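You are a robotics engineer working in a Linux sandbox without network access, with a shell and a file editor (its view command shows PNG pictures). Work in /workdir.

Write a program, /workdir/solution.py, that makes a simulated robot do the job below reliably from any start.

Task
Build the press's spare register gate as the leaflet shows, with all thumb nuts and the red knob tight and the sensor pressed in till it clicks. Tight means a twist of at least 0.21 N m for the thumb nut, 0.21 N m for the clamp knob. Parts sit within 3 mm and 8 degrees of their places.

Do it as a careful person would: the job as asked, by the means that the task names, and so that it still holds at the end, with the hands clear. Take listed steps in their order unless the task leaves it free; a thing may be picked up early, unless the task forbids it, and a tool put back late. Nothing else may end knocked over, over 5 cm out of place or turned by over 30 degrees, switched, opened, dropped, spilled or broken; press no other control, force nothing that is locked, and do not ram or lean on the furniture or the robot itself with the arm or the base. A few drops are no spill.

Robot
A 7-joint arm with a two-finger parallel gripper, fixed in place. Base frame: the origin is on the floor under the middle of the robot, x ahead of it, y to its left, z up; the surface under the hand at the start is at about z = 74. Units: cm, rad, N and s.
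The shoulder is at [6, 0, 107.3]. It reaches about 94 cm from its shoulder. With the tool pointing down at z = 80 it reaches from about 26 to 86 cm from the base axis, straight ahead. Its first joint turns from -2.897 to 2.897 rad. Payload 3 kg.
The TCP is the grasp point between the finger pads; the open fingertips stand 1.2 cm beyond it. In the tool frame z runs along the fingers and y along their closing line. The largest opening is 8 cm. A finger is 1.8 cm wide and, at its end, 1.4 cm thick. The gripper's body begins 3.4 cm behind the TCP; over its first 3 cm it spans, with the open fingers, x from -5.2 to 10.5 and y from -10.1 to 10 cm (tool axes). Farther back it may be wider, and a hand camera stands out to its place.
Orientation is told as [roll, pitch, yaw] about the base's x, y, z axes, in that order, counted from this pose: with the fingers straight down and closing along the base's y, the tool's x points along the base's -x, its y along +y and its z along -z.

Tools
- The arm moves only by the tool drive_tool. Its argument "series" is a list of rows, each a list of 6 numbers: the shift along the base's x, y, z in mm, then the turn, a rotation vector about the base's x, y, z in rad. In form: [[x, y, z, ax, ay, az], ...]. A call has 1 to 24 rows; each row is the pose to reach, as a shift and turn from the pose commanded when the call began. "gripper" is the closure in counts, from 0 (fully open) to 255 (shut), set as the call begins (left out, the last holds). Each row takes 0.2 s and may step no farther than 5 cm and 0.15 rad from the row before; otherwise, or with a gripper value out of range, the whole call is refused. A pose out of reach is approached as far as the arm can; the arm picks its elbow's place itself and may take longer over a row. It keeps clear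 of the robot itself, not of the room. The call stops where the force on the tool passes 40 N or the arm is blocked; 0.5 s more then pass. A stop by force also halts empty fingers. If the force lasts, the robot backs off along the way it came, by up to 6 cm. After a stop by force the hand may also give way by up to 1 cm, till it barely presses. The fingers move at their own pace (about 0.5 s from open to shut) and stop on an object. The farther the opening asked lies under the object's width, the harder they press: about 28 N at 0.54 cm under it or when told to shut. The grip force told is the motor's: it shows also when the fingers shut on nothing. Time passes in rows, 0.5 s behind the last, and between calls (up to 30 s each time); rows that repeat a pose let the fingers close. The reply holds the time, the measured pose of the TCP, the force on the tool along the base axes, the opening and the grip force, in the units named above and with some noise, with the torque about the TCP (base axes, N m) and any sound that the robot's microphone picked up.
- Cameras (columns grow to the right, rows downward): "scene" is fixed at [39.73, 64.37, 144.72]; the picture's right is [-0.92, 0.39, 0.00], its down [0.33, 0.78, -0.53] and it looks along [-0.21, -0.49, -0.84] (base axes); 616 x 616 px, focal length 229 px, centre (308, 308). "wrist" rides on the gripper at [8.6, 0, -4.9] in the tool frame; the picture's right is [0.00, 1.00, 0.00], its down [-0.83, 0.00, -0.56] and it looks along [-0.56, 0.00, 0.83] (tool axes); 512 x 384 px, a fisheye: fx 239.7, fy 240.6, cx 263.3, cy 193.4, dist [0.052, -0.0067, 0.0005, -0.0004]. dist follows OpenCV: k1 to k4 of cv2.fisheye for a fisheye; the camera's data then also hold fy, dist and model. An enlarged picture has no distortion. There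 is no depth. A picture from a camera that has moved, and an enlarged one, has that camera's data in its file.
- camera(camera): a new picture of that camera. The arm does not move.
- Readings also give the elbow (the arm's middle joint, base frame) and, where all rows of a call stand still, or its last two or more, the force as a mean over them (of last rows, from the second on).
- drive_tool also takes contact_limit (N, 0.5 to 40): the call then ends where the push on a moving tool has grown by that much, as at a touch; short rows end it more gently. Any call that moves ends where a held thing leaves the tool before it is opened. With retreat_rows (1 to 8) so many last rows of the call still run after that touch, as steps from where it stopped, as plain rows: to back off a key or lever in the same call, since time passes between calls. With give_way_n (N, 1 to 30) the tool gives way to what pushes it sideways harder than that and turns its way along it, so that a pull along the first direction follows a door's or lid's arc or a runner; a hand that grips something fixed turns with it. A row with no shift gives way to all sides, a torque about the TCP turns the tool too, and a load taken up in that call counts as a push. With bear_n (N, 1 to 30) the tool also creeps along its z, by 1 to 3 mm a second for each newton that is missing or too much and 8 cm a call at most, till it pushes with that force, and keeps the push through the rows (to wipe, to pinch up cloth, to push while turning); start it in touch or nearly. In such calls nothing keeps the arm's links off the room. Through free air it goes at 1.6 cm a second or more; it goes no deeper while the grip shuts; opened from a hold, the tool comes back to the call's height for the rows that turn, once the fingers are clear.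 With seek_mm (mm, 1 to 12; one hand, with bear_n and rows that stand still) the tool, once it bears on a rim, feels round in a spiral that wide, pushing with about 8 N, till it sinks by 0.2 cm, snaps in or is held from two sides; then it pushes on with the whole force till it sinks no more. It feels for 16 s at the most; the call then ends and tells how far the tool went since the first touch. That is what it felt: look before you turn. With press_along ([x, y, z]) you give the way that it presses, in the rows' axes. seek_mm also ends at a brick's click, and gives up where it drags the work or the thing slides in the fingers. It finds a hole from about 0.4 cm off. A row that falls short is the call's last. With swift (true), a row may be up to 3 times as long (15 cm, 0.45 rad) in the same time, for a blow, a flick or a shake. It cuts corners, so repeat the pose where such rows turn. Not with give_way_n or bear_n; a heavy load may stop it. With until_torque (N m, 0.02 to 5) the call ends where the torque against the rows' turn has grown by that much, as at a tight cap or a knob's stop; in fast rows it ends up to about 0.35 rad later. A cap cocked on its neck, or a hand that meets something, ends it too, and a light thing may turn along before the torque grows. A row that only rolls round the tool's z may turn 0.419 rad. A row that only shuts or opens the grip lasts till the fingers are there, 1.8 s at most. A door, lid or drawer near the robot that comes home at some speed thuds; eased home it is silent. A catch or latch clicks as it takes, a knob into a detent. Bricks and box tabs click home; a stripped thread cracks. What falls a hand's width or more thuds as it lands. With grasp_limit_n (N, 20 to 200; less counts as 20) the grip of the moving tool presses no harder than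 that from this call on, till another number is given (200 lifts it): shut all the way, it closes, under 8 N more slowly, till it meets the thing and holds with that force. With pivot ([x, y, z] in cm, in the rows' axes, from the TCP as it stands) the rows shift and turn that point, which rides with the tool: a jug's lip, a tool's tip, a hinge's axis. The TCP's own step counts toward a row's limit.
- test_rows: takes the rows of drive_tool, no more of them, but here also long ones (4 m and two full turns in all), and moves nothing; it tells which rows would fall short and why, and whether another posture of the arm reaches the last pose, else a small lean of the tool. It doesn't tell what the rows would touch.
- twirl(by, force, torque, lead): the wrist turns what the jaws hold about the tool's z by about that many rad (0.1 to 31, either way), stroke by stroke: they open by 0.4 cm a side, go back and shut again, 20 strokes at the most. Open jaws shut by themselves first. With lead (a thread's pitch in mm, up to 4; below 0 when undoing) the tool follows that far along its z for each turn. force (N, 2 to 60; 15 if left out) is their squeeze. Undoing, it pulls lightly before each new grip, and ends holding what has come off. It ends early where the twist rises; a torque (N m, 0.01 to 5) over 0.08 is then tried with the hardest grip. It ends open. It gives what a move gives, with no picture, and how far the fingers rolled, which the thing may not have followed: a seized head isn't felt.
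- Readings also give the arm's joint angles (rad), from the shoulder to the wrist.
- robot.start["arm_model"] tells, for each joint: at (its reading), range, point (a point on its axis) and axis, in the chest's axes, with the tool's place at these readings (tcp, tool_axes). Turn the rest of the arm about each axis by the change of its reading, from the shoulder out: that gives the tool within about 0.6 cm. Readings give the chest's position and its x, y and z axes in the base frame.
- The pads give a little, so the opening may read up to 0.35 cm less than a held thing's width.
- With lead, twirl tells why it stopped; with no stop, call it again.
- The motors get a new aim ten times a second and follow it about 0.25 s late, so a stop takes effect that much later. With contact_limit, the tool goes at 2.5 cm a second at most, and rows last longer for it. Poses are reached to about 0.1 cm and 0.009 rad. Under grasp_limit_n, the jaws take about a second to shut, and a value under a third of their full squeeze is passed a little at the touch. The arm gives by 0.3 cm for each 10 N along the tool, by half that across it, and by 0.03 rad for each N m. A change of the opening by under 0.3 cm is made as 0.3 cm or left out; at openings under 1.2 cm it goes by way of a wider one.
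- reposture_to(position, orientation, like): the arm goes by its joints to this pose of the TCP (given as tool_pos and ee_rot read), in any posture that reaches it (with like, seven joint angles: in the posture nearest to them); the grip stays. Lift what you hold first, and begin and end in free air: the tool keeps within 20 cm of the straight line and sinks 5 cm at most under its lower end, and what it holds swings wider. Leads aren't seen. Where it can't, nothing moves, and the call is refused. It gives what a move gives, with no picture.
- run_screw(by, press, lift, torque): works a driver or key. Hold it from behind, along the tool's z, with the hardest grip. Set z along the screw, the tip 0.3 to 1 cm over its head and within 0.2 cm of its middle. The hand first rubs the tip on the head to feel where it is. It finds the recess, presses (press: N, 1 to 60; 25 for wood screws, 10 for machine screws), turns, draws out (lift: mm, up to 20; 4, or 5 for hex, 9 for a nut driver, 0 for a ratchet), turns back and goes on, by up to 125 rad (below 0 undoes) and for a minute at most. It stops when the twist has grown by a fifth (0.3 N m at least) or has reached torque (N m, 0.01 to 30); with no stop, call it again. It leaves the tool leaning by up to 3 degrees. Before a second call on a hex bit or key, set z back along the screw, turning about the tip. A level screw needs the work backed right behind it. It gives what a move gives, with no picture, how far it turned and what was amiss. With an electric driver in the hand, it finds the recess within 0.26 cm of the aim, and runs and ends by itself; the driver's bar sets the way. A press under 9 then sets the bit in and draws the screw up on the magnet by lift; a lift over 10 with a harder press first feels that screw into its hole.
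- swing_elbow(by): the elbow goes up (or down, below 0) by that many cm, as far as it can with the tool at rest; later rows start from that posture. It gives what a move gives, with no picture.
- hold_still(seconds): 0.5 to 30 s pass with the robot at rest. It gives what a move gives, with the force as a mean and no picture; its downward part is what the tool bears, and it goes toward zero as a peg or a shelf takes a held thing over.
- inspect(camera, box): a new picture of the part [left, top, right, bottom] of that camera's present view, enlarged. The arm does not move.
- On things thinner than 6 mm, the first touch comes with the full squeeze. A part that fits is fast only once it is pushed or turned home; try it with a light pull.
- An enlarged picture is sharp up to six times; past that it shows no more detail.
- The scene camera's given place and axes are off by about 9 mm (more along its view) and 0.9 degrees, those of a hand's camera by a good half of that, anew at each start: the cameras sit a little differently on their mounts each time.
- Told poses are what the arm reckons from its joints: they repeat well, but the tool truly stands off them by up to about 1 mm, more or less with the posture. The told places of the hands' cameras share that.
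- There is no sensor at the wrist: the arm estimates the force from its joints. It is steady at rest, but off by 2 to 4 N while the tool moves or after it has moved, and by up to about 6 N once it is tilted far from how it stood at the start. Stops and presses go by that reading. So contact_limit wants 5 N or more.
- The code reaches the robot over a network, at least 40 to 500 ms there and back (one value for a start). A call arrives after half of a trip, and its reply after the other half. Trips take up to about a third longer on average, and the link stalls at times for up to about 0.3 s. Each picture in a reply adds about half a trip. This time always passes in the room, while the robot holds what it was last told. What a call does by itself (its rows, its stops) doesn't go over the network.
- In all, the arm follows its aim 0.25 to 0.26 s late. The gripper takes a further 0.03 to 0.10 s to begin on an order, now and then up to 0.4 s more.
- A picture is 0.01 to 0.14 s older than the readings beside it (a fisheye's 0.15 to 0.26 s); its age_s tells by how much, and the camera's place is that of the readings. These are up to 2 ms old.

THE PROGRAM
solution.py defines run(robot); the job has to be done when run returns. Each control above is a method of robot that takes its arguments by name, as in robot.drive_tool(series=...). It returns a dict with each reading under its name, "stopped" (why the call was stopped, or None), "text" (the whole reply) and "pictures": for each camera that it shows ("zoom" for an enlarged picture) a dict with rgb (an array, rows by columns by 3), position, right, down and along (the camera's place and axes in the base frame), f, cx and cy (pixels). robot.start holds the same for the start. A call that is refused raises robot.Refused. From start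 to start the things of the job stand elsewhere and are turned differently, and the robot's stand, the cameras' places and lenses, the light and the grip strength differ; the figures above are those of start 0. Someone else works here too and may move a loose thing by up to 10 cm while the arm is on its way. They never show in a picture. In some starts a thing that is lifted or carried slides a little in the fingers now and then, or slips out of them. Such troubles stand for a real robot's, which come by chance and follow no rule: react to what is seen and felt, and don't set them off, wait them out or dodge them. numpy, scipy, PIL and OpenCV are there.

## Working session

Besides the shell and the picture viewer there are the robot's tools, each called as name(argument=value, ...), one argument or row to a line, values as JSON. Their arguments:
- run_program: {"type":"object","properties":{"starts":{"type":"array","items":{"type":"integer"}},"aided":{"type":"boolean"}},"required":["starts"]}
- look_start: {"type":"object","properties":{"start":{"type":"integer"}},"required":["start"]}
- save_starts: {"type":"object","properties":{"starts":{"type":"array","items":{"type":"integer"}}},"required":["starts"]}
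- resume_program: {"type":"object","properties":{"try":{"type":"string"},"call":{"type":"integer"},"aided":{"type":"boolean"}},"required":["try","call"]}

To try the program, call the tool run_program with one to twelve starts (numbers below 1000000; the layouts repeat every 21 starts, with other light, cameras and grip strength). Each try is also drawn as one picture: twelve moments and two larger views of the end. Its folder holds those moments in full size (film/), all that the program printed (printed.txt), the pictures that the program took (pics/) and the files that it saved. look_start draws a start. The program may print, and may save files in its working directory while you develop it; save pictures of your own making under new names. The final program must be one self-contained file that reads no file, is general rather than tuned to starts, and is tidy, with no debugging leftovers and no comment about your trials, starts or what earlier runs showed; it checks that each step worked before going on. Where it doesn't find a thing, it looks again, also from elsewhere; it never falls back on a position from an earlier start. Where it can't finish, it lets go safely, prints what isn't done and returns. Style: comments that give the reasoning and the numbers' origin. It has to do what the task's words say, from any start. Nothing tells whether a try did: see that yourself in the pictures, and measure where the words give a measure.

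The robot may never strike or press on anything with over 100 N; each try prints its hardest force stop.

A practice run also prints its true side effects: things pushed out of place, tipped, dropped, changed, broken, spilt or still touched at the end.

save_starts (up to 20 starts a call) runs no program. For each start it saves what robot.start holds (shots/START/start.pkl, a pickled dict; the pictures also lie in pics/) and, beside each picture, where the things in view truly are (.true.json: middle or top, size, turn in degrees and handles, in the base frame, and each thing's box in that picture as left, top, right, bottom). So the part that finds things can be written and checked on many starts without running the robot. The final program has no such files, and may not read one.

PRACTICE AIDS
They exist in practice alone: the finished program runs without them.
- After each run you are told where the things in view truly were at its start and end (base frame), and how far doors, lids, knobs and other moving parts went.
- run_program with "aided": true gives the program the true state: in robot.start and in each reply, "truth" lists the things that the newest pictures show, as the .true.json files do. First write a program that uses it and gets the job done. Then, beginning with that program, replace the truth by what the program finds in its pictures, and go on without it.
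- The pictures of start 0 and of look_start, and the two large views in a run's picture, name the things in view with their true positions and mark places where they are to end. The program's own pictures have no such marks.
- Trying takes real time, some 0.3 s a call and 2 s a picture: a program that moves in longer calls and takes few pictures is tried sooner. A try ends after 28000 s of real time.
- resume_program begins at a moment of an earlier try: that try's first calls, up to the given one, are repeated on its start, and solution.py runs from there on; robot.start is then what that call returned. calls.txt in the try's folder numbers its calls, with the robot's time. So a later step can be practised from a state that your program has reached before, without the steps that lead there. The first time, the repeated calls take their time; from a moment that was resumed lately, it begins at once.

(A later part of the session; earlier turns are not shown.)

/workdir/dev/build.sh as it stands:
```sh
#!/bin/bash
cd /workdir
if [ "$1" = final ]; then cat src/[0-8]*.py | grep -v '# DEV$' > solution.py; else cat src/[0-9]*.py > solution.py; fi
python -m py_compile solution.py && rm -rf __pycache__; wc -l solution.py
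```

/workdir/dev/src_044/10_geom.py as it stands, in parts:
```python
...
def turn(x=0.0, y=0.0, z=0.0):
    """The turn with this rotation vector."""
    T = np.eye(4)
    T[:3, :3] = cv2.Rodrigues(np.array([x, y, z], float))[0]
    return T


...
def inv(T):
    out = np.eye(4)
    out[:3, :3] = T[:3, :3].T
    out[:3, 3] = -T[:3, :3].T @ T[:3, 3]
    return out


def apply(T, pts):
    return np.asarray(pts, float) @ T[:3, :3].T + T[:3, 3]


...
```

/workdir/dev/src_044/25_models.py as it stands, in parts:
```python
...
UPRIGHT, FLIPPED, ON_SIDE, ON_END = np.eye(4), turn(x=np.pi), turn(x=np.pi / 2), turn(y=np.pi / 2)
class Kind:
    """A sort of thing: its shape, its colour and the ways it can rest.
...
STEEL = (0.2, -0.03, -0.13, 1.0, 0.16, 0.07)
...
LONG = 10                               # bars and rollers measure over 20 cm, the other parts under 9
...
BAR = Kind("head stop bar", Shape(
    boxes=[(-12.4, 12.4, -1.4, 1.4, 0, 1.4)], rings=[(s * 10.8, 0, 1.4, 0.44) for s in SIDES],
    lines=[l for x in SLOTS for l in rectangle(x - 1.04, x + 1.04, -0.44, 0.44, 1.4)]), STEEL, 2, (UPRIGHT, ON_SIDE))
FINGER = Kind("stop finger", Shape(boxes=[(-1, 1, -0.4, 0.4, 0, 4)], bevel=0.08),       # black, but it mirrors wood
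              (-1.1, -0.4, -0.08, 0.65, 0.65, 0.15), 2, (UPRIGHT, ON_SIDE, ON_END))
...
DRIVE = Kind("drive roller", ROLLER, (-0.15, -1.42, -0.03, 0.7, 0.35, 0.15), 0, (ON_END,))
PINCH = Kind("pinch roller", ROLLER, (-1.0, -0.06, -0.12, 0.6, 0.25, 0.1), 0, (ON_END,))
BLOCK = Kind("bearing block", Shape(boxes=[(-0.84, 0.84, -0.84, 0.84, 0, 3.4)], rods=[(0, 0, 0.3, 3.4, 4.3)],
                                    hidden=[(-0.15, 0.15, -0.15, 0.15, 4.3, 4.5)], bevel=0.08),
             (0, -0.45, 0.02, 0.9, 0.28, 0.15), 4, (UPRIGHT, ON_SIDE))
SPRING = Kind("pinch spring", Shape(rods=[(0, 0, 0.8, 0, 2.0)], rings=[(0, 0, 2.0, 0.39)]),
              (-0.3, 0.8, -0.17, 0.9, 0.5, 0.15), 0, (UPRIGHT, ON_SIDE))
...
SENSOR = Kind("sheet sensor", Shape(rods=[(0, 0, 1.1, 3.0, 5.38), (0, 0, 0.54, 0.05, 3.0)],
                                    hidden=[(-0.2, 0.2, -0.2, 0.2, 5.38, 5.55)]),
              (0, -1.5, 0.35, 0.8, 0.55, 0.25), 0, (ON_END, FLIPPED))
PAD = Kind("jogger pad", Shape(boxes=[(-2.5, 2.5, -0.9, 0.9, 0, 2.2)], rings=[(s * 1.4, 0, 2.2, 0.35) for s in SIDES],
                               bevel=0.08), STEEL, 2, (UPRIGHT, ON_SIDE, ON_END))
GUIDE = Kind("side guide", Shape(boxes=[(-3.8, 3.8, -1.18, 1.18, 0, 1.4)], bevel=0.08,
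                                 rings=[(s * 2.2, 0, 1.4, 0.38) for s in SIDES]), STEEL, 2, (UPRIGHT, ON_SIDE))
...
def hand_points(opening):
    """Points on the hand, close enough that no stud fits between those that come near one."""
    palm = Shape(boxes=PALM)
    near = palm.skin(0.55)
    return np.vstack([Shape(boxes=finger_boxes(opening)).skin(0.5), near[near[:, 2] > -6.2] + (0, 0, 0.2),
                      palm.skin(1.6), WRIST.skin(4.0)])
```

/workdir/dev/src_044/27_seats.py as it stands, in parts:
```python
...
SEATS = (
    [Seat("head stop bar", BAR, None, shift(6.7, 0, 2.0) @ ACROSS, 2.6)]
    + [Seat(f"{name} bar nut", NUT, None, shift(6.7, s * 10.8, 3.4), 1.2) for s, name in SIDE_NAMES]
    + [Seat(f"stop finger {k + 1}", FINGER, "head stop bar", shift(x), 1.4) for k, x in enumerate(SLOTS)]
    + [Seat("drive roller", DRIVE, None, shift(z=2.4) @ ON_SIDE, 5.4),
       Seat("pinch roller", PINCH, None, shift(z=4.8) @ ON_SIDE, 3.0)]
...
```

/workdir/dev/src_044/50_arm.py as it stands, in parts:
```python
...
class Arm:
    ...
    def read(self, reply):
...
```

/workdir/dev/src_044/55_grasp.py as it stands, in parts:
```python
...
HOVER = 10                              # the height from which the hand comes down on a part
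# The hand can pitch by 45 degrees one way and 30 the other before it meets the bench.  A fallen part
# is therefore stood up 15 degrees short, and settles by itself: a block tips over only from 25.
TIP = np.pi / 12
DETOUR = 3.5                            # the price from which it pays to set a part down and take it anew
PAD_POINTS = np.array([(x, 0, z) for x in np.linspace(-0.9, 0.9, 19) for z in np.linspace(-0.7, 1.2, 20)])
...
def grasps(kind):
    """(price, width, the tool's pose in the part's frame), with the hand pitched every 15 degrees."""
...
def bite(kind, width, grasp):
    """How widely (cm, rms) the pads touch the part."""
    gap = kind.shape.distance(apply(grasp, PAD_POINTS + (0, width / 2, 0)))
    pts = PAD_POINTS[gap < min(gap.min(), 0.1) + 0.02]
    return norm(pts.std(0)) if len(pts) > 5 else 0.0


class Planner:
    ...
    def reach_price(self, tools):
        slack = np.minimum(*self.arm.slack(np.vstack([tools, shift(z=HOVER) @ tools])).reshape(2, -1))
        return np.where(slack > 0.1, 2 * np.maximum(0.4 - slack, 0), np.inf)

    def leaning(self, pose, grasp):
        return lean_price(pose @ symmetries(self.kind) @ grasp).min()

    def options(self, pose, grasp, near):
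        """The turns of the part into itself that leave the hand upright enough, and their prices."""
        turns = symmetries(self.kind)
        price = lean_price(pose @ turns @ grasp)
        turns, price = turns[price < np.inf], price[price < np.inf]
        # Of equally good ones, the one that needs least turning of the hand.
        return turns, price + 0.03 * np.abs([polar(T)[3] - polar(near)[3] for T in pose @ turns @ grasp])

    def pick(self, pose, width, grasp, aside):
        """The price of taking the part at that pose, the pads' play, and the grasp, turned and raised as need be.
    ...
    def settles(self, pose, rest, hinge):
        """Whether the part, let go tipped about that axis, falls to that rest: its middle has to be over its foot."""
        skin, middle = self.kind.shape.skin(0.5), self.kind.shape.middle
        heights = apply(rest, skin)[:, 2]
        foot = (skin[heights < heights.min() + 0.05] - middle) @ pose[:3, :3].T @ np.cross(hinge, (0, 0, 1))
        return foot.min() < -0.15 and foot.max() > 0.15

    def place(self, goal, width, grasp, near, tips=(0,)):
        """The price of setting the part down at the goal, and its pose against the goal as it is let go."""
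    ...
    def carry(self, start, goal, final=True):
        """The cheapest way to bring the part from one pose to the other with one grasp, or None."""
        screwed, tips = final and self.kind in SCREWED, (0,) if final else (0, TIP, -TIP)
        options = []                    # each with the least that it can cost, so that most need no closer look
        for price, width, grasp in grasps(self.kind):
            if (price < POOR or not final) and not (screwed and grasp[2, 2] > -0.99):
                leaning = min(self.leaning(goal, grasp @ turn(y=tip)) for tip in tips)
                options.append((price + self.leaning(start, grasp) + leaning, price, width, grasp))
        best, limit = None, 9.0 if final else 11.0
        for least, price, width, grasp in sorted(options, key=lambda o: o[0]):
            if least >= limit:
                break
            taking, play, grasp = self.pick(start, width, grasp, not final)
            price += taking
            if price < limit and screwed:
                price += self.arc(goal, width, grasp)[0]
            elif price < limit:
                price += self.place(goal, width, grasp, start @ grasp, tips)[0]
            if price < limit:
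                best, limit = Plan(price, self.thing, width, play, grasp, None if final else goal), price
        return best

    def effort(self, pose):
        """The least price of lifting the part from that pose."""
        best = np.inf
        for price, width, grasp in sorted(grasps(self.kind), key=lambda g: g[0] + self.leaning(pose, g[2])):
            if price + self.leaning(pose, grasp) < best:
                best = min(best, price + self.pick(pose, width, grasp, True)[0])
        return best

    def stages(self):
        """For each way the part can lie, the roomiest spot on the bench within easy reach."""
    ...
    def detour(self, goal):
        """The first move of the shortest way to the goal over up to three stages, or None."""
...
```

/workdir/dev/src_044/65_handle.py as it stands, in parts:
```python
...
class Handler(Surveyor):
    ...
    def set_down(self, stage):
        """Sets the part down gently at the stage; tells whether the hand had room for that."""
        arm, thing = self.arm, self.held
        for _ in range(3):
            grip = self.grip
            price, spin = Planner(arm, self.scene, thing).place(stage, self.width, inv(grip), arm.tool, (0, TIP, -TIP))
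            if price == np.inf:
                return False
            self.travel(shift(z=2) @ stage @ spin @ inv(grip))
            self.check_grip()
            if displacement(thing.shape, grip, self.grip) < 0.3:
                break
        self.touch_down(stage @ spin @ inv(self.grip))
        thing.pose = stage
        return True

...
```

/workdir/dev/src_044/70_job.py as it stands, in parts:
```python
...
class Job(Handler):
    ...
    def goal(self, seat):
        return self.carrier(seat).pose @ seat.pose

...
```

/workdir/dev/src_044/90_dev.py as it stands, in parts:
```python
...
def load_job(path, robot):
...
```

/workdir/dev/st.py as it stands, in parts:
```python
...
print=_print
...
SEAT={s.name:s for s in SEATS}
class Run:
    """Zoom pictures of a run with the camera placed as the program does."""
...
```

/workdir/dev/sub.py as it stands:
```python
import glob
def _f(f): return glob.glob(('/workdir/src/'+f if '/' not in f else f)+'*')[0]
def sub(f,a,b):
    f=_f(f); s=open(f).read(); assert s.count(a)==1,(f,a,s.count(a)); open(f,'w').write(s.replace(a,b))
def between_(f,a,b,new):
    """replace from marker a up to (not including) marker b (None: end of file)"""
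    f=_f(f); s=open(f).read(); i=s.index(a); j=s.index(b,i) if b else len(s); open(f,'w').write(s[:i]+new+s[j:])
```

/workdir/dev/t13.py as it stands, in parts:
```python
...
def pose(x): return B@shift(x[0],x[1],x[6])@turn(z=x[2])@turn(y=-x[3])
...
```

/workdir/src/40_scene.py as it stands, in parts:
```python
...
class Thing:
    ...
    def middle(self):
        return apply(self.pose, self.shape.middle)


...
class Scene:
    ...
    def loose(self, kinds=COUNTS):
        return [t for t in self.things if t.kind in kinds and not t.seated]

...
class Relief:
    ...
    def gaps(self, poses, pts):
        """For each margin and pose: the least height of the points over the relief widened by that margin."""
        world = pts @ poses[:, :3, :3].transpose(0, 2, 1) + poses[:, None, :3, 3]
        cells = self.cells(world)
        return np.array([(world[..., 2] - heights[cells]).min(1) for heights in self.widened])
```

```bash
cd /workdir; for s in 1 3 6 9 11 13; do echo "== $s"; grep "DROP\|PRINT" runs/047_start$s/log.txt | grep -v "dropped$\|heard\|real \|\^\^" | sed 's/array(//g; s/ \+/ /g' | cut -c1-150 | uniq -c -f2 | sed 's/^ *//' | head -48; done
```

```text
== 1
1 [53 128s] PRINT left bar nut: a move ended early (stopped in row 24: the held thing left the tool)
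1 [100 230s] DROP thumb nut from [ 6.7 -10.8 8.1] to []
1 [139 298s] DROP stop finger from [ 9.7 -15.8 10.3] to [([ 4.9, -18.9, 0.4]), 90)]
1 [265 712s] DROP stop finger from [ 10.3 -13. 10.4] to [([ 10.2, -13.1, 2. ]), 0)]
1 [290 791s] PRINT stop finger 3: the stop finger lies badly in the hand
8 [434 1366s] PRINT stop finger 4: no stop finger came to lie so that it could be put in
1 [1214 5008s] PRINT FAIL stop finger 4
1 [1247 5079s] DROP pinch roller from [ 2. 32.7 6.3] to [([ 4.1, 26.5, 2.4]), 53)]
1 [1313 5206s] DROP bearing block from [-9.2 -0.2 7.8] to [([-9.2, -3.8, 4.4]), 90)]
1 [1404 5385s] DROP pinch spring from [ 11.3 -13.3 8.3] to [([ 9.3, -17.4, 1. ]), 180)]
1 [1449 5474s] DROP bridge bar from [ 0.3 6.3 15.4] to [([-6.3, 9.2, 5.7]), 8)]
2 [1531 5715s] PRINT bridge bar: no bridge bar is in sight
1 [1613 5965s] PRINT FAIL bridge bar
1 [1615 5978s] PRINT Not done: stop finger 4, bridge bar, left bridge nut, right bridge nut, sheet sensor, jogger pad, side guide, clamp knob.
== 3
1 [39 100s] DROP head stop bar from [ 5.4 10.1 10.6] to [([ 4.2, 11.8, 2.8]), 180)]
1 [78 213s] PRINT Stopped: need at least one array to concatenate.
== 6
1 [45 134s] DROP head stop bar from [-3.9 19. 13.1] to [([-3.1, 21.3, 0.7]), 0)]
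1 [76 220s] PRINT head stop bar: the head stop bar cannot be made out in the hand
1 [84 239s] PRINT head stop bar: a move ended early (out of reach)
1 [137 358s] DROP thumb nut from [ -4. -31.7 5.8] to []
1 [185 465s] DROP thumb nut from [ -0.2 -16.6 15.3] to []
1 [233 571s] DROP stop finger from [ 8.1 -13.6 10.4] to [([ 8. , -13.6, 4. ]), 0)]
1 [473 1585s] PRINT stop finger 1: no stop finger came to lie so that it could be put in
1 [543 1770s] DROP stop finger from [ 6.8 -1.9 9.4] to [([0.7, 1.8, 1. ]), 90)]
1 [609 1962s] DROP stop finger from [ 10.2 -36.2 7. ] to [([ 10.3, -36.3, 3.8]), 0)]
8 [745 2567s] PRINT stop finger 4: no stop finger came to lie so that it could be put in
1 [1566 6430s] PRINT FAIL stop finger 4
1 [1580 6468s] DROP drive roller from [ 2.1 19.6 16. ] to [([-7.4, 20.3, 1.2]), 147)]
1 [1628 6599s] DROP pinch roller from [ 2.4 11.2 15.9] to [([10.4, 11.9, 1.2]), 53)]
1 [1707 6822s] DROP bearing block from [ 4.1 -11. 14.5] to [([ 2.4, -9.1, 1.4]), 90)]
3 [1726 6876s] PRINT right block: no way was found to take the bearing block
3 [1944 7788s] PRINT right block: no bearing block came to lie so that it could be put in
1 [2100 8339s] PRINT right block: the bearing block cannot be made out in the hand
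1 [2100 8339s] PRINT FAIL right block
1 [2101 8342s] PRINT Stopped: the bearing block slipped out of the hand.
1 [2103 8347s] PRINT Not done: stop finger 4, right block, left spring, right spring, bridge bar, left bridge nut, right bridge nut, sheet sensor, jogge
== 9
1 [89 211s] DROP thumb nut from [ -6.5 -22.6 5.8] to []
1 [150 392s] DROP stop finger from [ 9.7 -27.4 8.1] to [([ 9.7, -27.4, 3.8]), 0)]
1 [205 551s] DROP stop finger from [ 8.6 -19.9 8.2] to [([ 7.5, -19. , 0.4]), 90)]
3 [284 811s] PRINT stop finger 4: no way was found to take the stop finger
2 [668 2649s] PRINT stop finger 4: no stop finger came to lie so that it could be put in
1 [811 3360s] PRINT stop finger 4: no way was found to take the stop finger
1 [829 3483s] PRINT stop finger 4: a move ended early (out of reach)
1 [846 3568s] PRINT stop finger 4: a move ended early (stopped in row 16: the force on the tool passed its limit at 40 N (the readings are from after th
1 [846 3568s] PRINT FAIL stop finger 4
1 [861 3605s] DROP drive roller from [ 3.3 10.9 16. ] to [([14.5, 9.9, 1.2]), 177)]
1 [998 3951s] DROP bridge bar from [ 2.4 18.6 15.5] to [([ 2.3, 18.7, 0.6]), 0)]
1 [1159 4341s] PRINT sheet sensor: the sensor did not go home
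1 [1220 4518s] PRINT sheet sensor: the sheet sensor does not go in
1 [1276 4659s] PRINT sheet sensor: the sensor did not go home
1 [1343 4832s] DROP jogger pad from [-3.6 -9.9 17.2] to [([ -8.2, 38.7, -72.9]), 180)]
2 [1585 5933s] PRINT jogger pad: no jogger pad is in sight
1 [1829 7017s] PRINT FAIL jogger pad
1 [1858 7095s] DROP side guide from [ -7.5 -23.5 5.7] to [([ -7.5, -23.6, 0.7]), 0)]
1 [1906 7212s] DROP clamp knob from [14. -7.4 8.4] to [([13.7, -6.8, 0.8]), 0)]
1 [1941 7303s] PRINT Not done: stop finger 4, jogger pad.
== 11
1 [114 207s] DROP stop finger from [ 10.7 -24.6 9.7] to [([ 10.9, -27.6, 2.8]), 90)]
1 [184 360s] DROP stop finger from [ 4.3 -13.1 12.2] to [([ 4.3, -13.1, 4. ]), 0)]
1 [331 669s] DROP bearing block from [ 1.9 -10.2 17.1] to [([ 7.6, -8.1, 4.2]), 90)]
1 [415 875s] PRINT left spring: the pinch spring is not where it was
1 [461 974s] DROP pinch spring from [ 4.4 -15.4 15.1] to [([ 4.1, -25.9, 2.6]), 90)]
1 [521 1092s] DROP bridge bar from [-0.5 19.7 15.4] to [([-0.8, 19.1, 1.1]), 6)]
1 [644 1348s] PRINT sheet sensor: the sensor did not go home
1 [670 1416s] PRINT sheet sensor: a move ended early (out of reach)
2 [727 1542s] PRINT sheet sensor: the sensor did not go home
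1 [813 1757s] PRINT sheet sensor: a move ended early (out of reach)
1 [868 1879s] PRINT sheet sensor: the sensor did not go home
1 [894 1947s] PRINT sheet sensor: a move ended early (out of reach)
1 [949 2068s] PRINT sheet sensor: the sensor did not go home
1 [949 2068s] PRINT FAIL sheet sensor
1 [981 2115s] DROP side guide from [-14.5 -19.6 5.8] to [([-14.5, -19.4, 0.7]), 0)]
1 [1048 2242s] PRINT Not done: sheet sensor.
== 13
1 [80 270s] DROP head stop bar from [8.9 3.9 9.4] to [([10.1, 3. , 3.2]), 27)]
1 [109 391s] PRINT head stop bar: the head stop bar cannot be made out in the hand
1 [161 509s] DROP thumb nut from [ 14.5 -11.9 5.8] to []
1 [184 569s] PRINT left bar nut: the thumb nut slipped out of the hand
1 [231 670s] DROP thumb nut from [ 5.4 -12.7 9.9] to []
1 [344 929s] DROP stop finger from [ 12. -24.2 6.9] to [([ 12.1, -24.4, 3.8]), 0)]
1 [468 1171s] DROP pinch spring from [ -2.1 -18.1 12.4] to [([ 3.4, -18.9, 0.8]), 90)]
1 [501 1248s] PRINT right spring: no way was found to take the pinch spring
1 [612 1647s] PRINT right spring: the pinch spring lies badly in the hand
1 [665 1763s] DROP bridge bar from [-1.1 14.1 15.4] to [([ 6.1, 21.3, 0.9]), 176)]
1 [804 2098s] DROP thumb nut from [ 0. -13. 15.6] to []
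1 [822 2151s] PRINT sheet sensor: the sheet sensor slipped out of the hand
1 [880 2301s] PRINT sheet sensor: the sensor did not go home
1 [905 2368s] PRINT sheet sensor: a move ended early (out of reach)
1 [972 2532s] PRINT sheet sensor: the sheet sensor does not go in
1 [1020 2655s] PRINT sheet sensor: the sheet sensor is not in its seat
1 [1082 2810s] PRINT sheet sensor: the sensor did not go home
1 [1108 2881s] PRINT sheet sensor: a move ended early (out of reach)
1 [1175 3031s] PRINT sheet sensor: the sheet sensor does not go in
1 [1175 3031s] PRINT FAIL sheet sensor
1 [1195 3069s] DROP jogger pad from [-8. 11.4 8.3] to [([-8. , 11.4, 4.7]), 0)]
1 [1216 3107s] DROP side guide from [-13.7 -13.4 11.8] to [([-30.3, -3.7, -73.3]), 180)]
1 [1478 4185s] PRINT side guide: no side guide is in sight
1 [1704 5110s] PRINT side guide: the side guide is not where it was
1 [1815 5558s] PRINT side guide: no way was found to take the side guide
2 [1846 5697s] PRINT side guide: the side guide is not where it was
1 [2332 7650s] PRINT side guide: no side guide is in sight
1 [2332 7650s] PRINT FAIL side guide
1 [2355 7709s] PRINT Not done: sheet sensor, side guide.
```

```bash
cd /workdir && awk -F'[][ ]' '$2>=139 && $2<=440' runs/047_start1/log.txt | grep -v "  study\|^\[.*far\|carrier" | sed 's/ \+/ /g' | cut -c1-170 | sed -n 1,75p
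```

```text
[139 298s] DROP stop finger from [ 9.7 -15.8 10.3] to [(array([ 4.9, -18.9, 0.4]), 90)]
[139 298s] PRINT stop finger 2: dropped
[148 318s] verify clamp knob [ 11.309 -16.632 0.841] [ 10.792 -19.405 2.58 ] [-0.899 0.439 0. ] 0.0 T[15.7 0.31 -1.76] 0
[155 348s] found stop finger [-10.822 -14.652 0.604] [0. 0. 1.] 0.562
[162 367s] verify stop finger [-10.824 -14.65 2.604] [-10.878 -14.492 2.571] [-0. -0. 1.] 0.166 T[14.21 8.19 -2.19] 90
[169 410s] verify stop finger [ 9.31 -2.732 1.011] [ 8.87 -2.532 1.015] [-1. 0. -0.] 0.0 T[ 0.97 -3.97 2.98] 0
[176 440s] verify stop finger [ -0.933 -16.358 2.72 ] [ -1.034 -16.324 2.774] [ 0.006 -0.047 0.999] 0.249 T[ 5.99 2.47 -2.38] 90
[184 471s] verify stop finger [-2.578 -3.82 1.603] [-2.549 -3.681 1.617] [-1. 0. 0.] 0.149 T[8.16 4.97 2.37] 0
[198 506s] found clamp knob [ 22.029 -30.242 0.06 ] [0. 0. 1.] 0.855
[198 506s] found stop finger [ 9.22 -34.232 0.653] [-0.001 -0. 1. ] 1.087
[206 530s] verify clamp knob [ 22.028 -30.242 0.86 ] [ 21.993 -30.338 0.91 ] [-0. -0. 1.] 0.7 T[ 0.05 0. -0.07] 0
[213 558s] verify stop finger [ 9.217 -34.229 2.653] [ 9.366 -34.324 2.022] [ 0.224 -0.065 0.972] 0.251 T[ 3.87 -3.91 0.61] 0
[220 595s] verify stop finger [ 9.834 40.659 0.965] [ 9.478 40.262 0.798] [-1. 0.001 -0. ] 0.408 T[ 31.02 -34.44 3.15] 0
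[227 626s] verify stop finger [ 9.653 -22.946 2.634] [ 9.625 -23.068 2.662] [-0.101 -0.107 0.989] 0.12 T[ 3.91 -3.79 -0.04] 0
[235 655s] verify stop finger [ 4.936 -18.803 0.436] [ 4.956 -18.908 0.452] [ 0. 1. -0.] 0.749 T[-0.05 0.01 -0.04] 90
[235 655s] plan stop finger 0.047 [61.275 26.505 76.615] pitch 0.038 False
[240 676s] near 0.971 [ 0.045 0.026 -0.069 -0.001 0. 0.016] low 0.526 T[ 0.08 -0.13 0.05] 0
[241 679s] down None [-0.01 -0.025 0.004 0.001 0. 0.003] [-0.3 -0.2 2.3]
[242 680s] shut 0.75 0.8 [-0.5 0. 2.4] 34.9
[244 682s] in hand 0.974 [-0.015 -0.04 0.064] 0.008 0.75 T[ 0.04 -0.06 0.02] 0
[246 686s] in hand 0.975 [-0.015 -0.01 0.01 ] -0.002 0.75 T[ 0.06 -0.04 -0.06] 1
[249 691s] lowered True [-0.025 0.032 -0.017 -0.001 -0.001 0.001] [-0.6 -0.2 3.6]
[252 694s] sits stop finger 2 0.921 0.739 [-0.047 0.006 0.003] [-0.004 0.001 0.004] T[ 0.03 -0.05 -0.01] 0
[252 694s] ===== stop finger 3 real 832s
[252 694s] plan stop finger 0.03 [53.713 34.335 76.619] pitch 0.038 False
[257 701s] near 0.971 [-0.067 0.324 -0.05 0.001 -0.002 -0.003] low 0.548 T[-0.04 -0.06 0.03] 0
[258 704s] down None [ 0.021 -0.016 0.012 0.003 0.003 0. ] [0.3 0.7 2.2]
[259 705s] shut 0.75 0.8 [0.3 0.7 2.2] 34.8
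[261 707s] in hand 0.974 [-0.005 -0.047 0.074] 0.001 0.75 T[-0.03 -0.11 0.02] 0
[265 712s] DROP stop finger from [ 10.3 -13. 10.4] to [(array([ 10.2, -13.1, 2. ]), 0)]
[265 712s] PRINT stop finger 3: dropped
[281 765s] verify stop finger [ 10.249 -13.107 2.034] [ 10.249 -13.166 2.054] [-0. 0. 1.] 0.691 T[-0.08 0.01 -0.05] 0
[281 765s] plan stop finger 1.813 [43.076 45.787 76.046] pitch 0.013 False
[286 785s] near 0.966 [-0.107 0.066 -0.013 -0.003 0.004 0.012] low 0.013 T[ 0.02 -0.06 -0.03] 0
[287 788s] down None [-0.012 0.055 -0.005 0.002 -0.002 0.004] [-0.8 0.7 1.5]
[288 789s] shut 1.95 2.0 [-0.3 0.7 1.9] 35.3
[290 791s] in hand 0.971 [ 0.007 -0.032 0.017] -0.001 1.95 T[ 0.13 -0.04 -0.1 ] 0
[290 791s] PRINT stop finger 3: the stop finger lies badly in the hand
[292 793s] in hand 0.973 [ 0.187 -0.018 -0.123] 0.042 1.95 T[0.23 0.13 0.07] 0
[294 799s] in hand 0.956 [ 0.003 -0.002 -0.004] -0.002 1.95 T[ 0.17 -0.08 0.04] 2
[305 822s] verify stop finger [-14.002 22.002 2. ] [-13.952 21.896 1.857] [-0. -0.002 1. ] 0.657 T[-0.02 -0.06 0.09] 0
[312 850s] plan stop finger 0.088 [ 1.116 53.162 75.914] pitch 0.132 False
[317 859s] near 0.978 [-0.037 -0.171 -0.016 0.002 0.004 0.014] low -0.122 T[0.01 0.11 0.1 ] 0
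[318 862s] down None [-0.01 -0.025 0.012 -0.002 0. 0.002] [-0.9 0.6 1.7]
[319 863s] shut 0.75 0.8 [-0.8 0.1 1.3] 35.2
[321 865s] in hand 0.962 [-0.007 -0.056 0.101] 0.014 0.75 T[ 0.07 0.11 -0.03] 0
[324 872s] in hand 0.973 [-0.019 -0.003 0.013] -0.006 0.75 T[ 0.06 -0.12 -0.04] 1
[327 877s] lowered False [-0.039 -0.03 -0.016 0.003 -0.004 -0.005] [0.3 0.4 0.9]
[330 880s] sits stop finger 3 0.931 0.731 [-0.013 0.027 -0.016] [ 0.009 -0.009 0.001] T[-0.04 -0.17 0. ] 0
[330 880s] ===== stop finger 4 real 1036s
[335 924s] shoved 0 None [-3.253 -3.253 0. 0. 0. 0. ] [-3.231 -3.23 0. ] lean 0.0
[343 939s] verify stop finger [ 1.087 -18.879 0.448] [ 1.06 -18.76 0.428] [-0.001 1. -0. ] 0.804 T[-0.01 -0.02 -0.02] 90
[348 984s] shoved 8 None [1.273 1.273 0. 0. 0. 0. ] [ 1.28 1.262 -0. ] lean 0.0
[356 999s] verify stop finger [ 2.157 -18.776 0.43 ] [ 2.562 -18.759 0.42 ] [-0. 1. 0.001] 0.745 T[ 0.04 0.01 -0.01] 90
[361 1046s] shoved 8 None [4.808 4.808 0. 0. 0. 0. ] [4.832 4.787 0. ] lean 0.0
[370 1062s] verify stop finger [ 8.663 -18.832 0.427] [ 8.97 -18.89 0.398] [0. 1. 0.] 0.697 T[-0.05 0.04 0.01] 90
[375 1110s] shoved 0 None [5.374 5.374 0. 0. 0. 0. ] [5.408 5.323 0. ] lean 0.0
[383 1124s] verify stop finger [ 15.858 -18.995 0.405] [ 16.011 -18.915 0.452] [0.005 1. 0.008] 0.823 T[-0.01 0.04 -0.03] 90
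[387 1166s] shoved 8 None [-3.8 0. 0. 0. 0. 0. ] [-3.791 0.015 0. ] lean 0.0
[395 1182s] verify stop finger [ 13.85 -16.705 0.447] [ 14.636 -16.99 0.434] [-0. 1. 0.] 0.799 T[ 0.02 -0.03 -0.02] 90
[400 1228s] shoved 8 None [ 6.282 -2.602 0. 0. 0. 0. ] [ 6.322 -2.643 -0. ] lean 0.0
[408 1243s] verify stop finger [ 16.93 -22.7 0.443] [ 16.103 -23.132 0.45 ] [-0. 1. -0.] 0.774 T[-0.08 0.04 -0.03] 90
[413 1288s] shoved 0 None [ 5.374 -5.374 0. 0. 0. 0. ] [ 5.402 -5.374 0. ] lean 0.0
[421 1304s] verify stop finger [ 16.071 -30.052 0.458] [ 15.99 -30.073 0.456] [-0. 1. 0.001] 0.713 T[-0.05 -0.01 -0.02] 90
[425 1344s] shoved 8 None [ 2.602 -6.282 0. 0. 0. 0. ] [ 2.622 -6.288 0. ] lean 0.0
[434 1366s] verify stop finger [ 13.622 -35.709 0.459] [ 14.439 -35.765 0.367] [ 0. 1. -0.] 0.745 T[-0.01 0.09 0.07] 90
[434 1366s] PRINT stop finger 4: no stop finger came to lie so that it could be put in
```

```bash
cd /workdir && dev/build.sh >/dev/null; head -12 dev/dv.py; grep -h "DROP stop" runs/030*/log.txt | sed 's/ \+/ /g' | cut -c1-120; cat > dev/t63.py <<'EOF'
exec(open('/workdir/dev/st.py').read())
job=load_job('runs/047_start1/state330.pkl',None); S=job.scene; arm=job.arm
seat=SEAT['stop finger 4']; goal=job.goal(seat); th=S.loose([FINGER])[0]
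print(apply(inv(S.base.pose),th.middle), th.pose[:3,:3].round(2), th.middle[2]-S.bench)
P=Planner(arm,S,th); t0=time.time()
st=P.stages(); print(len(st),time.time()-t0)
for s in st:
    p=P.carry(s,goal); q=P.carry(th.pose,s,False)
    print(apply(inv(S.base.pose)@s,FINGER.shape.middle).round(1), s[2,:3].round(1), 'to goal',p and round(p.price,2),'from here',q and round(q.price,2),'effort',round(P.effort(s),2))
print('effort here',P.effort(th.pose),time.time()-t0)
EOF
python dev/t63.py
```

```text
import json, glob, sys, time, pickle, os
from PIL import Image
for f in sorted(glob.glob('/workdir/src/[0-8]*.py')): exec(compile(open(f).read(),f,'exec'))
np.set_printoptions(suppress=True,linewidth=200,precision=3)
def load(f):
    d=json.load(open(f[:-4]+'.json')); d['rgb']=np.array(Image.open(f).convert('RGB')); return d
def told_of(d):
    T=shift(*d["position"]); T[:3,:3]=Rotation.from_matrix(np.c_[d["right"],d["down"],d["along"]]).as_matrix(); return T
def Pic(d,m): return Picture(d,told_of(d),m)
def note(*a): pass
def overlay(p,items,sc=1,step=0.1,col=(255,0,255)):
    im=cv2.resize(p.rgb,None,fx=sc,fy=sc,interpolation=cv2.INTER_CUBIC)
[143 261s] DROP stop finger from [ 10.3 -26. 7.1] to [(array([ 10.3, -26. , 3.8]), 0)]
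[199 346s] DROP stop finger from [ 10.7 -33.4 7. ] to [(array([6.6, 1.8, 5.7]), 0), (array([ 8.9, -40.7, 2.6]), 0)]
[435 1155s] DROP stop finger from [ 7.8 -5.5 9.5] to [(array([ 9.3, -22.5, 2.7]), 11), (array([ 7.8, -5.6, 5.5]), 0)]
[413 1223s] DROP stop finger from [ 8.3 -1.1 9.4] to [(array([ 11.9, -34.6, 2.6]), 0), (array([16.6, 2.7, 0.5]), 90)]
[566 1722s] DROP stop finger from [ 6.8 -5.9 7.9] to [(array([ 6.7, -5.9, 4.1]), 0), (array([ 10.6, -34.2, 2.6]), 0)]
[  4.956 -18.908   0.452] [[-0.79  0.    0.62]
 [ 0.62  0.    0.79]
 [ 0.    1.   -0.  ]] 0.42558759239278743
12 0.14411163330078125
[-10.  22.   2.] [0. 0. 1.] to goal 0.07 from here None effort 0.03
[-14.  22.   2.] [0. 0. 1.] to goal 0.08 from here None effort 0.04
[-8. 22.  2.] [0. 0. 1.] to goal 0.03 from here None effort 0.01
[-8. 22.  2.] [0. 0. 1.] to goal 0.17 from here None effort 0.08
[-14.   22.    0.4] [0. 1. 0.] to goal None from here 4.18 effort 1.34
[-14.   22.    0.4] [0. 1. 0.] to goal None from here 4.2 effort 1.33
[-10.   22.    0.4] [0. 1. 0.] to goal None from here 4.19 effort 1.95
[-14.   22.    0.4] [0. 1. 0.] to goal None from here 4.17 effort 1.36
[-10.  22.   1.] [-1.  0.  0.] to goal None from here None effort 0.35
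[-8. 22.  1.] [-1.  0.  0.] to goal None from here None effort 0.49
[-14.  22.   1.] [-1.  0.  0.] to goal None from here None effort 0.02
[-8. 22.  1.] [-1.  0.  0.] to goal None from here None effort 0.08
effort here 4.163264035296146 19.109111309051514
```

```bash
cd /workdir && cat > dev/t64.py <<'EOF'
exec(open('/workdir/dev/st.py').read())
job=load_job('runs/047_start1/state330.pkl',None); S=job.scene; arm=job.arm
seat=SEAT['stop finger 4']; goal=job.goal(seat); th=S.loose([FINGER])[0]
P=Planner(arm,S,th); st=P.stages()
for a in (4,6):
  for name,b in (('seat',goal),('up0',st[0]),('up2',st[2]),('end8',st[8]),('end10',st[10])):
    for price,width,grasp in grasps(FINGER):
        tips=(0,) if name=='seat' else (0,TIP,-TIP)
        if P.leaning(st[a],grasp)+min(P.leaning(b,grasp@turn(y=t)) for t in tips)<np.inf:
            pk,play,g=P.pick(st[a],width,grasp,name!='seat')
            if pk<np.inf:
                pl=[round(float(P.place(b,width,g,st[a]@g,(t,))[0]),2) for t in tips]
                keep=P.settles; P.settles=lambda *a:True
                pl2=[round(float(P.place(b,width,g,st[a]@g,(t,))[0]),2) for t in tips]; P.settles=keep
                if name=='seat' or min(pl2)<np.inf: print(a,name,'w',width,'p',price,'pitch',round(np.degrees(np.arccos(-(st[a]@g)[2,2]))),'pick',round(pk,2),'bite',round(bite(FINGER,width,g),2),pl,pl2)
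EOF
python dev/t64.py; cat dev/esettle.py | head -30; diff <(grep -A8 "def settles" dev/src_030/55*) <(grep -A8 "def settles" src/55*)
```

```text
4 seat w 2.0 p 0.4 pitch 45 pick 4.15 bite 0.24 [inf] [inf]
4 seat w 2.0 p 2.5 pitch 45 pick 3.65 bite 0.24 [inf] [inf]
4 seat w 2.0 p 2.0 pitch 45 pick 4.57 bite 0.21 [inf] [inf]
4 seat w 2.0 p 2.0 pitch 45 pick 4.57 bite 0.21 [inf] [inf]
4 seat w 2.0 p 2.5 pitch 45 pick 3.85 bite 0.24 [inf] [inf]
4 seat w 2.0 p 2.5 pitch 45 pick 3.85 bite 0.24 [inf] [inf]
4 up2 w 2.0 p 0.4 pitch 45 pick 5.35 bite 0.21 [inf, inf, inf] [inf, 2.22, inf]
4 up2 w 2.0 p 0.4 pitch 45 pick 4.15 bite 0.24 [inf, inf, inf] [inf, 2.64, inf]
4 up2 w 2.0 p 2.5 pitch 45 pick 3.65 bite 0.24 [inf, inf, inf] [inf, 2.22, inf]
4 up2 w 2.0 p 2.0 pitch 45 pick 4.35 bite 0.24 [inf, inf, inf] [inf, 2.21, inf]
4 up2 w 2.0 p 2.0 pitch 45 pick 4.35 bite 0.24 [inf, inf, inf] [inf, 2.21, inf]
4 up2 w 2.0 p 2.5 pitch 45 pick 3.85 bite 0.24 [inf, inf, inf] [inf, 2.21, inf]
4 up2 w 2.0 p 2.5 pitch 45 pick 3.85 bite 0.24 [inf, inf, inf] [inf, 2.21, inf]
4 end10 w 4.0 p 2.0 pitch 30 pick 3.62 bite 0.3 [inf, inf, inf] [inf, inf, 2.93]
4 end10 w 4.0 p 2.0 pitch 30 pick 3.62 bite 0.3 [inf, inf, inf] [inf, inf, 2.93]
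4 end10 w 4.0 p 2.0 pitch 30 pick 3.62 bite 0.3 [inf, inf, inf] [inf, inf, 2.93]
4 end10 w 4.0 p 2.0 pitch 30 pick 3.62 bite 0.3 [inf, inf, inf] [inf, inf, 2.93]
4 end10 w 4.0 p 2.5 pitch 30 pick 3.01 bite 0.3 [inf, inf, inf] [inf, inf, 2.91]
4 end10 w 4.0 p 2.5 pitch 30 pick 3.01 bite 0.3 [inf, inf, inf] [inf, inf, 2.91]
4 end10 w 4.0 p 2.5 pitch 30 pick 3.01 bite 0.3 [inf, inf, inf] [inf, inf, 2.91]
4 end10 w 4.0 p 2.5 pitch 30 pick 3.01 bite 0.3 [inf, inf, inf] [inf, inf, 2.91]
6 seat w 2.0 p 0.4 pitch 45 pick 3.52 bite 0.35 [inf] [inf]
6 seat w 2.0 p 2.5 pitch 45 pick 3.02 bite 0.35 [inf] [inf]
6 seat w 2.0 p 2.5 pitch 45 pick 5.26 bite 0.21 [inf] [inf]
6 seat w 2.0 p 2.0 pitch 45 pick 4.19 bite 0.35 [inf] [inf]
6 seat w 2.0 p 2.0 pitch 45 pick 4.19 bite 0.35 [inf] [inf]
6 seat w 2.0 p 2.5 pitch 45 pick 3.2 bite 0.35 [inf] [inf]
6 seat w 2.0 p 2.5 pitch 45 pick 3.2 bite 0.35 [inf] [inf]
6 up0 w 2.0 p 0.4 pitch 30 pick 3.42 bite 0.3 [inf, inf, inf] [inf, inf, 2.54]
6 up0 w 2.0 p 2.5 pitch 30 pick 2.82 bite 0.3 [inf, inf, inf] [inf, inf, 2.54]
6 up0 w 2.0 p 2.0 pitch 30 pick 3.37 bite 0.3 [inf, inf, inf] [inf, inf, 2.74]
6 up0 w 2.0 p 2.0 pitch 30 pick 3.37 bite 0.3 [inf, inf, inf] [inf, inf, 2.74]
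6 up0 w 2.0 p 2.5 pitch 30 pick 2.77 bite 0.3 [inf, inf, inf] [inf, inf, 2.74]
6 up0 w 2.0 p 2.5 pitch 30 pick 2.77 bite 0.3 [inf, inf, inf] [inf, inf, 2.74]
6 up2 w 2.0 p 0.4 pitch 30 pick 4.56 bite 0.3 [inf, inf, inf] [inf, inf, 4.15]
6 up2 w 2.0 p 0.4 pitch 45 pick 3.52 bite 0.35 [inf, inf, inf] [inf, 2.26, inf]
6 up2 w 2.0 p 0.4 pitch 30 pick 3.42 bite 0.3 [inf, inf, inf] [inf, inf, 2.93]
6 up2 w 2.0 p 0.4 pitch 45 pick 6.95 bite 0.21 [inf, inf, inf] [inf, 2.27, inf]
6 up2 w 2.0 p 2.5 pitch 45 pick 3.02 bite 0.35 [inf, inf, inf] [inf, 2.26, inf]
6 up2 w 2.0 p 2.5 pitch 30 pick 2.82 bite 0.3 [inf, inf, inf] [inf, inf, 2.92]
6 up2 w 2.0 p 2.5 pitch 45 pick 5.26 bite 0.21 [inf, inf, inf] [inf, 2.27, inf]
6 up2 w 2.0 p 2.0 pitch 30 pick 3.37 bite 0.3 [inf, inf, inf] [inf, inf, 3.19]
6 up2 w 2.0 p 2.0 pitch 45 pick 4.19 bite 0.35 [inf, inf, inf] [inf, 2.24, inf]
6 up2 w 2.0 p 2.0 pitch 30 pick 3.37 bite 0.3 [inf, inf, inf] [inf, inf, 3.19]
6 up2 w 2.0 p 2.0 pitch 45 pick 4.19 bite 0.35 [inf, inf, inf] [inf, 2.24, inf]
6 up2 w 2.0 p 2.5 pitch 30 pick 2.77 bite 0.3 [inf, inf, inf] [inf, inf, 3.17]
6 up2 w 2.0 p 2.5 pitch 45 pick 3.2 bite 0.35 [inf, inf, inf] [inf, 2.25, inf]
6 up2 w 2.0 p 2.5 pitch 30 pick 2.77 bite 0.3 [inf, inf, inf] [inf, inf, 3.17]
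6 up2 w 2.0 p 2.5 pitch 45 pick 3.2 bite 0.35 [inf, inf, inf] [inf, 2.25, inf]

class Job(Job):
    def build(self):
        arm = self.arm; r = arm.robot
        pic = arm.develop(r.start["pictures"]["wrist"]); base = spot_base(pic)[0][0]
        cam = lambda z: shift(*z["position"]) @ np.block([[Rotation.from_matrix(np.c_[z["right"], z["down"], z["along"]]).as_matrix(), np.zeros((3, 1))], [np.zeros((1, 3)), 1]])
        g = lambda z: cv2.cvtColor(z["rgb"], cv2.COLOR_RGB2GRAY).astype(np.float32)
        for n, (yaw, pitch, distance) in enumerate(CALIBRATION_VIEWS * 10):
            middle = apply(base, (0, 0, 3))
            self.travel(view_pose(middle, distance, yaw_of(base) + yaw, pitch))
            a = r.inspect(camera="wrist", box=[120, 50, 400, 330])["pictures"]["zoom"]
            time.sleep(0.4)
            b = r.inspect(camera="wrist", box=[120, 50, 400, 330])["pictures"]["zoom"]
            time.sleep(0.6)
            c = r.inspect(camera="wrist", box=[120, 50, 400, 330])["pictures"]["zoom"]
            S = (10, 10, 10, 1e3, 1e3, 1e3)
            note(n % 6, norm(cv2.phaseCorrelate(g(c), g(a))[0]), norm(cv2.phaseCorrelate(g(c), g(b))[0]), np.round(between(cam(a), cam(c)) * S, 1), np.round(between(arm.tool @ CAMERA, cam(a)) * S, 1))
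_Job = Job
0a1,9
>     def settles(self, pose, rest, hinge):
>         """Whether the part, let go tipped about that axis, falls to that rest: its middle has to be over its foot."""
>         skin, middle = self.kind.shape.skin(0.5), self.kind.shape.middle
>         heights = apply(rest, skin)[:, 2]
>         foot = (skin[heights < heights.min() + 0.05] - middle) @ pose[:3, :3].T @ np.cross(hinge, (0, 0, 1))
>         return foot.min() < -0.15 and foot.max() > 0.15
> 
>     def place(self, goal, width, grasp, near, tips=(0,)):
>         """The price of setting the part down at the goal, and its pose against the goal as it is let go."""
```

```bash
cd /workdir && grep -n "TIP" src/[0-8]*.py && python - <<'EOF'
exec(open('dev/sub.py').read())
between_('55','# The hand can pitch by 45 degrees','DETOUR =','''# The hand can pitch by 50 degrees one way and 30 the other before it meets the bench.  A fallen part is therefore
# stood up 10 or 15 degrees short and settles by itself: a finger on its edge topples only from 21, a block from 25.
TIPS = tuple(np.radians((0, 10, -10, 15, -15)))
''')
sub('55','(0,) if final else (0, TIP, -TIP)','(0,) if final else TIPS')
sub('65','arm.tool, (0, TIP, -TIP))','arm.tool, TIPS)')
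EOF
cat > dev/t65.py <<'EOF'
exec(open('/workdir/dev/st.py').read())
from multiprocessing import Pool
R=Run('044_start49')
def state(name):
    for f in sorted(R.states):
        j=load_job(R.states[f],None)
        if next((s.name for s in SEATS if s.name not in j.done),None)==name: return j
def one(name):
    job=state(name); S=job.scene; seat=SEAT[name]; goal=job.goal(seat); kind=seat.kind; th=S.loose([kind])[0]; out=[]
    keep=kind.bench_rests
    for rn,rest in (('up',UPRIGHT),('side',ON_SIDE),('end',ON_END),('flip',FLIPPED)):
        if (kind.shape.size>LONG and rn==('up' if kind.spins==0 else 'end')) or (kind.spins in (0,4) and rn=='end') or (kind in (DRIVE,PINCH,BLOCK) and rn=='flip') or (kind is SENSOR and rn=='up') or (kind in (FINGER,BAR,PAD,GUIDE,SPRING) and rn=='flip'): continue
        kind.bench_rests=Kind('x',kind.shape,STEEL,kind.spins,(rest,)).rests
        starts=Planner(job.arm,S,th).stages(); kind.bench_rests=keep
        old=th.pose
        for st in starts[:3:2]:
            th.pose=st; t0=time.time(); path=[]
            for _ in range(4):
                P=Planner(job.arm,S,th); p=P.carry(th.pose,goal)
                if p is None or p.price>DETOUR: p=P.detour(goal) or p
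                path.append(p and round(float(p.price),1))
                if p is None or p.stage is None: break
                th.pose=p.stage
            out.append(f'{rn} {path} {time.time()-t0:.0f}s')
        th.pose=old
    return name+': '+'; '.join(out)
if __name__=='__main__':
    with Pool(2) as P:
        for l in P.imap_unordered(one,sys.argv[1:]): print(l,flush=True)
EOF
time timeout 560 python dev/t65.py "stop finger 4" "head stop bar" "left bar nut" "drive roller" "right block" "right spring" "bridge bar" "sheet sensor" "jogger pad" "side guide" "clamp knob"
```

```text
src/55_grasp.py:38:TIP = np.pi / 12
src/55_grasp.py:183:        screwed, tips = final and self.kind in SCREWED, (0,) if final else (0, TIP, -TIP)
src/65_handle.py:137:            price, spin = Planner(arm, self.scene, thing).place(stage, self.width, inv(grip), arm.tool, (0, TIP, -TIP))
head stop bar: up [3.3, 1.0] 8s; side [None] 5s; side [None] 5s
left bar nut: up [0.8] 1s; side [4.4, 0.8] 1s; side [4.1, 0.8] 1s; flip [4.9, 5.7, 0.8] 6s
drive roller: side [1.7] 2s; side [1.6] 2s
right block: up [1.0] 1s; side [3.7, 1.0] 3s; side [0.8, 4.7, 0.7] 13s
right spring: up [0.2] 1s; side [4.0, 0.2] 4s; side [4.3, 0.2] 4s
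bridge bar: up [0.7] 1s; up [0.7] 1s; side [None] 5s; side [4.6, 0.7] 3s; flip [0.7] 1s; flip [0.7] 0s
sheet sensor: side [2.7] 0s; side [0.0, 2.4] 2s; flip [4.8, 2.4] 11s
stop finger 4: up [0.0] 2s; up [0.0] 0s; side [None] 35s; side [None] 37s; end [5.3, 0.1] 6s; end [3.8, 0.1] 6s
jogger pad: up [0.6] 1s; up [0.5] 0s; side [4.5, 0.6] 5s; side [4.4, 0.6] 5s; end [2.9, 0.5] 6s; end [2.7, 0.6] 6s
side guide: up [0.9] 1s; up [0.8] 1s; side [6.7, 0.9] 5s; side [6.7, 0.9] 4s; end [2.8, 0.9] 8s; end [2.7, 0.9] 8s
clamp knob: up [1.2] 0s; side [5.3, 1.2] 2s; side [5.5, 1.2] 2s; flip [5.1, 0.2, 5.6, 1.2] 12s
real	1m59.139s
user	3m46.904s
sys	0m0.350s
```

```bash
cd /workdir && cat > dev/t64.py <<'EOF'
exec(open('/workdir/dev/st.py').read())
job=load_job('runs/047_start1/state330.pkl',None); S=job.scene; arm=job.arm
th=S.loose([FINGER])[0]
P=Planner(arm,S,th); st=P.stages()
for a in (4,6):
  for name,b in (('end8',st[8]),('end10',st[10])):
    for price,width,grasp in grasps(FINGER):
        if width==4 and P.leaning(st[a],grasp)+min(P.leaning(b,grasp@turn(y=t)) for t in TIPS)<np.inf:
            pk,play,g=P.pick(st[a],width,grasp,True)
            if pk<np.inf:
                pl=[round(float(P.place(b,width,g,st[a]@g,(t,))[0]),2) for t in TIPS]
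                print(a,name,'p',price,'pitch',round(np.degrees(np.arccos(-(st[a]@g)[2,2]))),'pick',round(pk,2),'bite',round(bite(FINGER,width,g),2),pl)
                for t in TIPS[1:3]:
                    turns,pr=P.options(b,g@turn(y=t),st[a]@g)
                    if len(turns):
                        skin=FINGER.shape.skin(1.0); tools=b@turns@g@turn(y=t)
                        tools[:,2,3]+=[apply(b,skin)[:,2].min()-apply(T@inv(g),skin)[:,2].min() for T in tools]
                        W=apply(tools[0],hand_points(4.4)); k=W[:,2].argmin()
                        print('    tip',round(np.degrees(t)),P.gaps(b,tools,4.4)[0].round(2),P.reach_price(tools).round(1),hand_points(4.4)[k],[P.settles(T@inv(g),b@Q,T[:3,1]) for T,Q in zip(tools,turns)])
EOF
python dev/t64.py | awk '!s[$0]++' | head -40
```

```text
4 end8 p 2.0 pitch 30 pick 2.08 bite 0.4 [inf, inf, inf, inf, inf]
    tip 10 [-4.58 -7.86] [inf 0.3] [11.1 -1.7 -4.5] [np.True_, np.True_]
4 end8 p 2.0 pitch 45 pick 3.49 bite 0.35 [inf, inf, inf, inf, inf]
    tip 10 [-1.86 -4.65] [inf  0.] [11.1 -1.7 -4.5] [np.True_, np.True_]
4 end8 p 2.0 pitch 30 pick 3.62 bite 0.3 [inf, inf, inf, inf, inf]
    tip -10 [-2.69 -7.58] [ 0. inf] [-0.9 -3.6  1.2] [np.True_, np.True_]
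4 end8 p 2.5 pitch 30 pick 1.47 bite 0.4 [inf, inf, inf, inf, inf]
    tip 10 [-4.41 -7.69] [inf 0.3] [11.1 -1.7 -4.5] [np.True_, np.True_]
4 end8 p 2.5 pitch 45 pick 3.04 bite 0.34 [inf, inf, inf, inf, inf]
    tip 10 [-1.62 -4.41] [inf  0.] [11.1 -1.7 -4.5] [np.True_, np.True_]
4 end8 p 2.5 pitch 30 pick 3.01 bite 0.3 [inf, inf, inf, inf, inf]
    tip -10 [-2.52 -7.41] [ 0. inf] [-0.9 -3.6  1.2] [np.True_, np.True_]
4 end10 p 2.0 pitch 30 pick 2.08 bite 0.4 [inf, inf, inf, inf, inf]
    tip 10 [ -4.05 -11.46] [inf  0.] [11.1 -1.7 -4.5] [np.True_, np.True_]
4 end10 p 2.0 pitch 45 pick 3.49 bite 0.35 [inf, inf, inf, inf, inf]
    tip 10 [-1.02 -8.05] [inf  0.] [11.1 -1.7 -4.5] [np.True_, np.True_]
4 end10 p 2.0 pitch 30 pick 3.62 bite 0.3 [inf, inf, 2.93, inf, inf]
    tip -10 [ 0.12 -3.8 ] [0.3 0. ] [-0.9 -3.6  1.2] [np.True_, np.True_]
    tip -10 [ 0.12 -3.8 ] [0.3 0. ] [-0.9  3.6  1.2] [np.True_, np.True_]
4 end10 p 2.5 pitch 30 pick 1.47 bite 0.4 [inf, inf, inf, inf, inf]
    tip 10 [ -3.88 -11.29] [inf  0.] [11.1 -1.7 -4.5] [np.True_, np.True_]
4 end10 p 2.5 pitch 45 pick 3.04 bite 0.34 [inf, inf, inf, inf, inf]
    tip 10 [-0.78 -7.81] [inf  0.] [11.1 -1.7 -4.5] [np.True_, np.True_]
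4 end10 p 2.5 pitch 30 pick 3.01 bite 0.3 [inf, inf, 2.61, inf, inf]
    tip -10 [ 0.3  -3.63] [0.3 0. ] [-0.9 -3.6  1.2] [np.True_, np.True_]
    tip -10 [ 0.3  -3.63] [0.3 0. ] [-0.9  3.6  1.2] [np.True_, np.True_]
6 end8 p 2.0 pitch 30 pick 2.07 bite 0.39 [inf, inf, inf, inf, inf]
    tip 10 [-7.86 -4.58] [0.3 inf] [11.1 -1.7 -4.5] [np.True_, np.True_]
6 end8 p 2.0 pitch 45 pick 4.28 bite 0.35 [inf, inf, inf, inf, inf]
    tip 10 [-5.1  -2.31] [ 0. inf] [11.1 -1.7 -4.5] [np.True_, np.True_]
6 end8 p 2.5 pitch 30 pick 1.46 bite 0.39 [inf, inf, inf, inf, inf]
    tip 10 [-7.69 -4.41] [0.3 inf] [11.1 -1.7 -4.5] [np.True_, np.True_]
6 end10 p 2.0 pitch 30 pick 2.07 bite 0.39 [inf, inf, inf, inf, inf]
    tip 10 [-11.46  -4.05] [ 0. inf] [11.1 -1.7 -4.5] [np.True_, np.True_]
6 end10 p 2.0 pitch 45 pick 4.28 bite 0.35 [inf, inf, inf, inf, inf]
    tip 10 [-8.51 -1.47] [ 0. inf] [11.1 -1.7 -4.5] [np.True_, np.True_]
6 end10 p 2.5 pitch 30 pick 1.46 bite 0.39 [inf, inf, inf, inf, inf]
    tip 10 [-11.28  -3.88] [ 0. inf] [11.1 -1.7 -4.5] [np.True_, np.True_]
```

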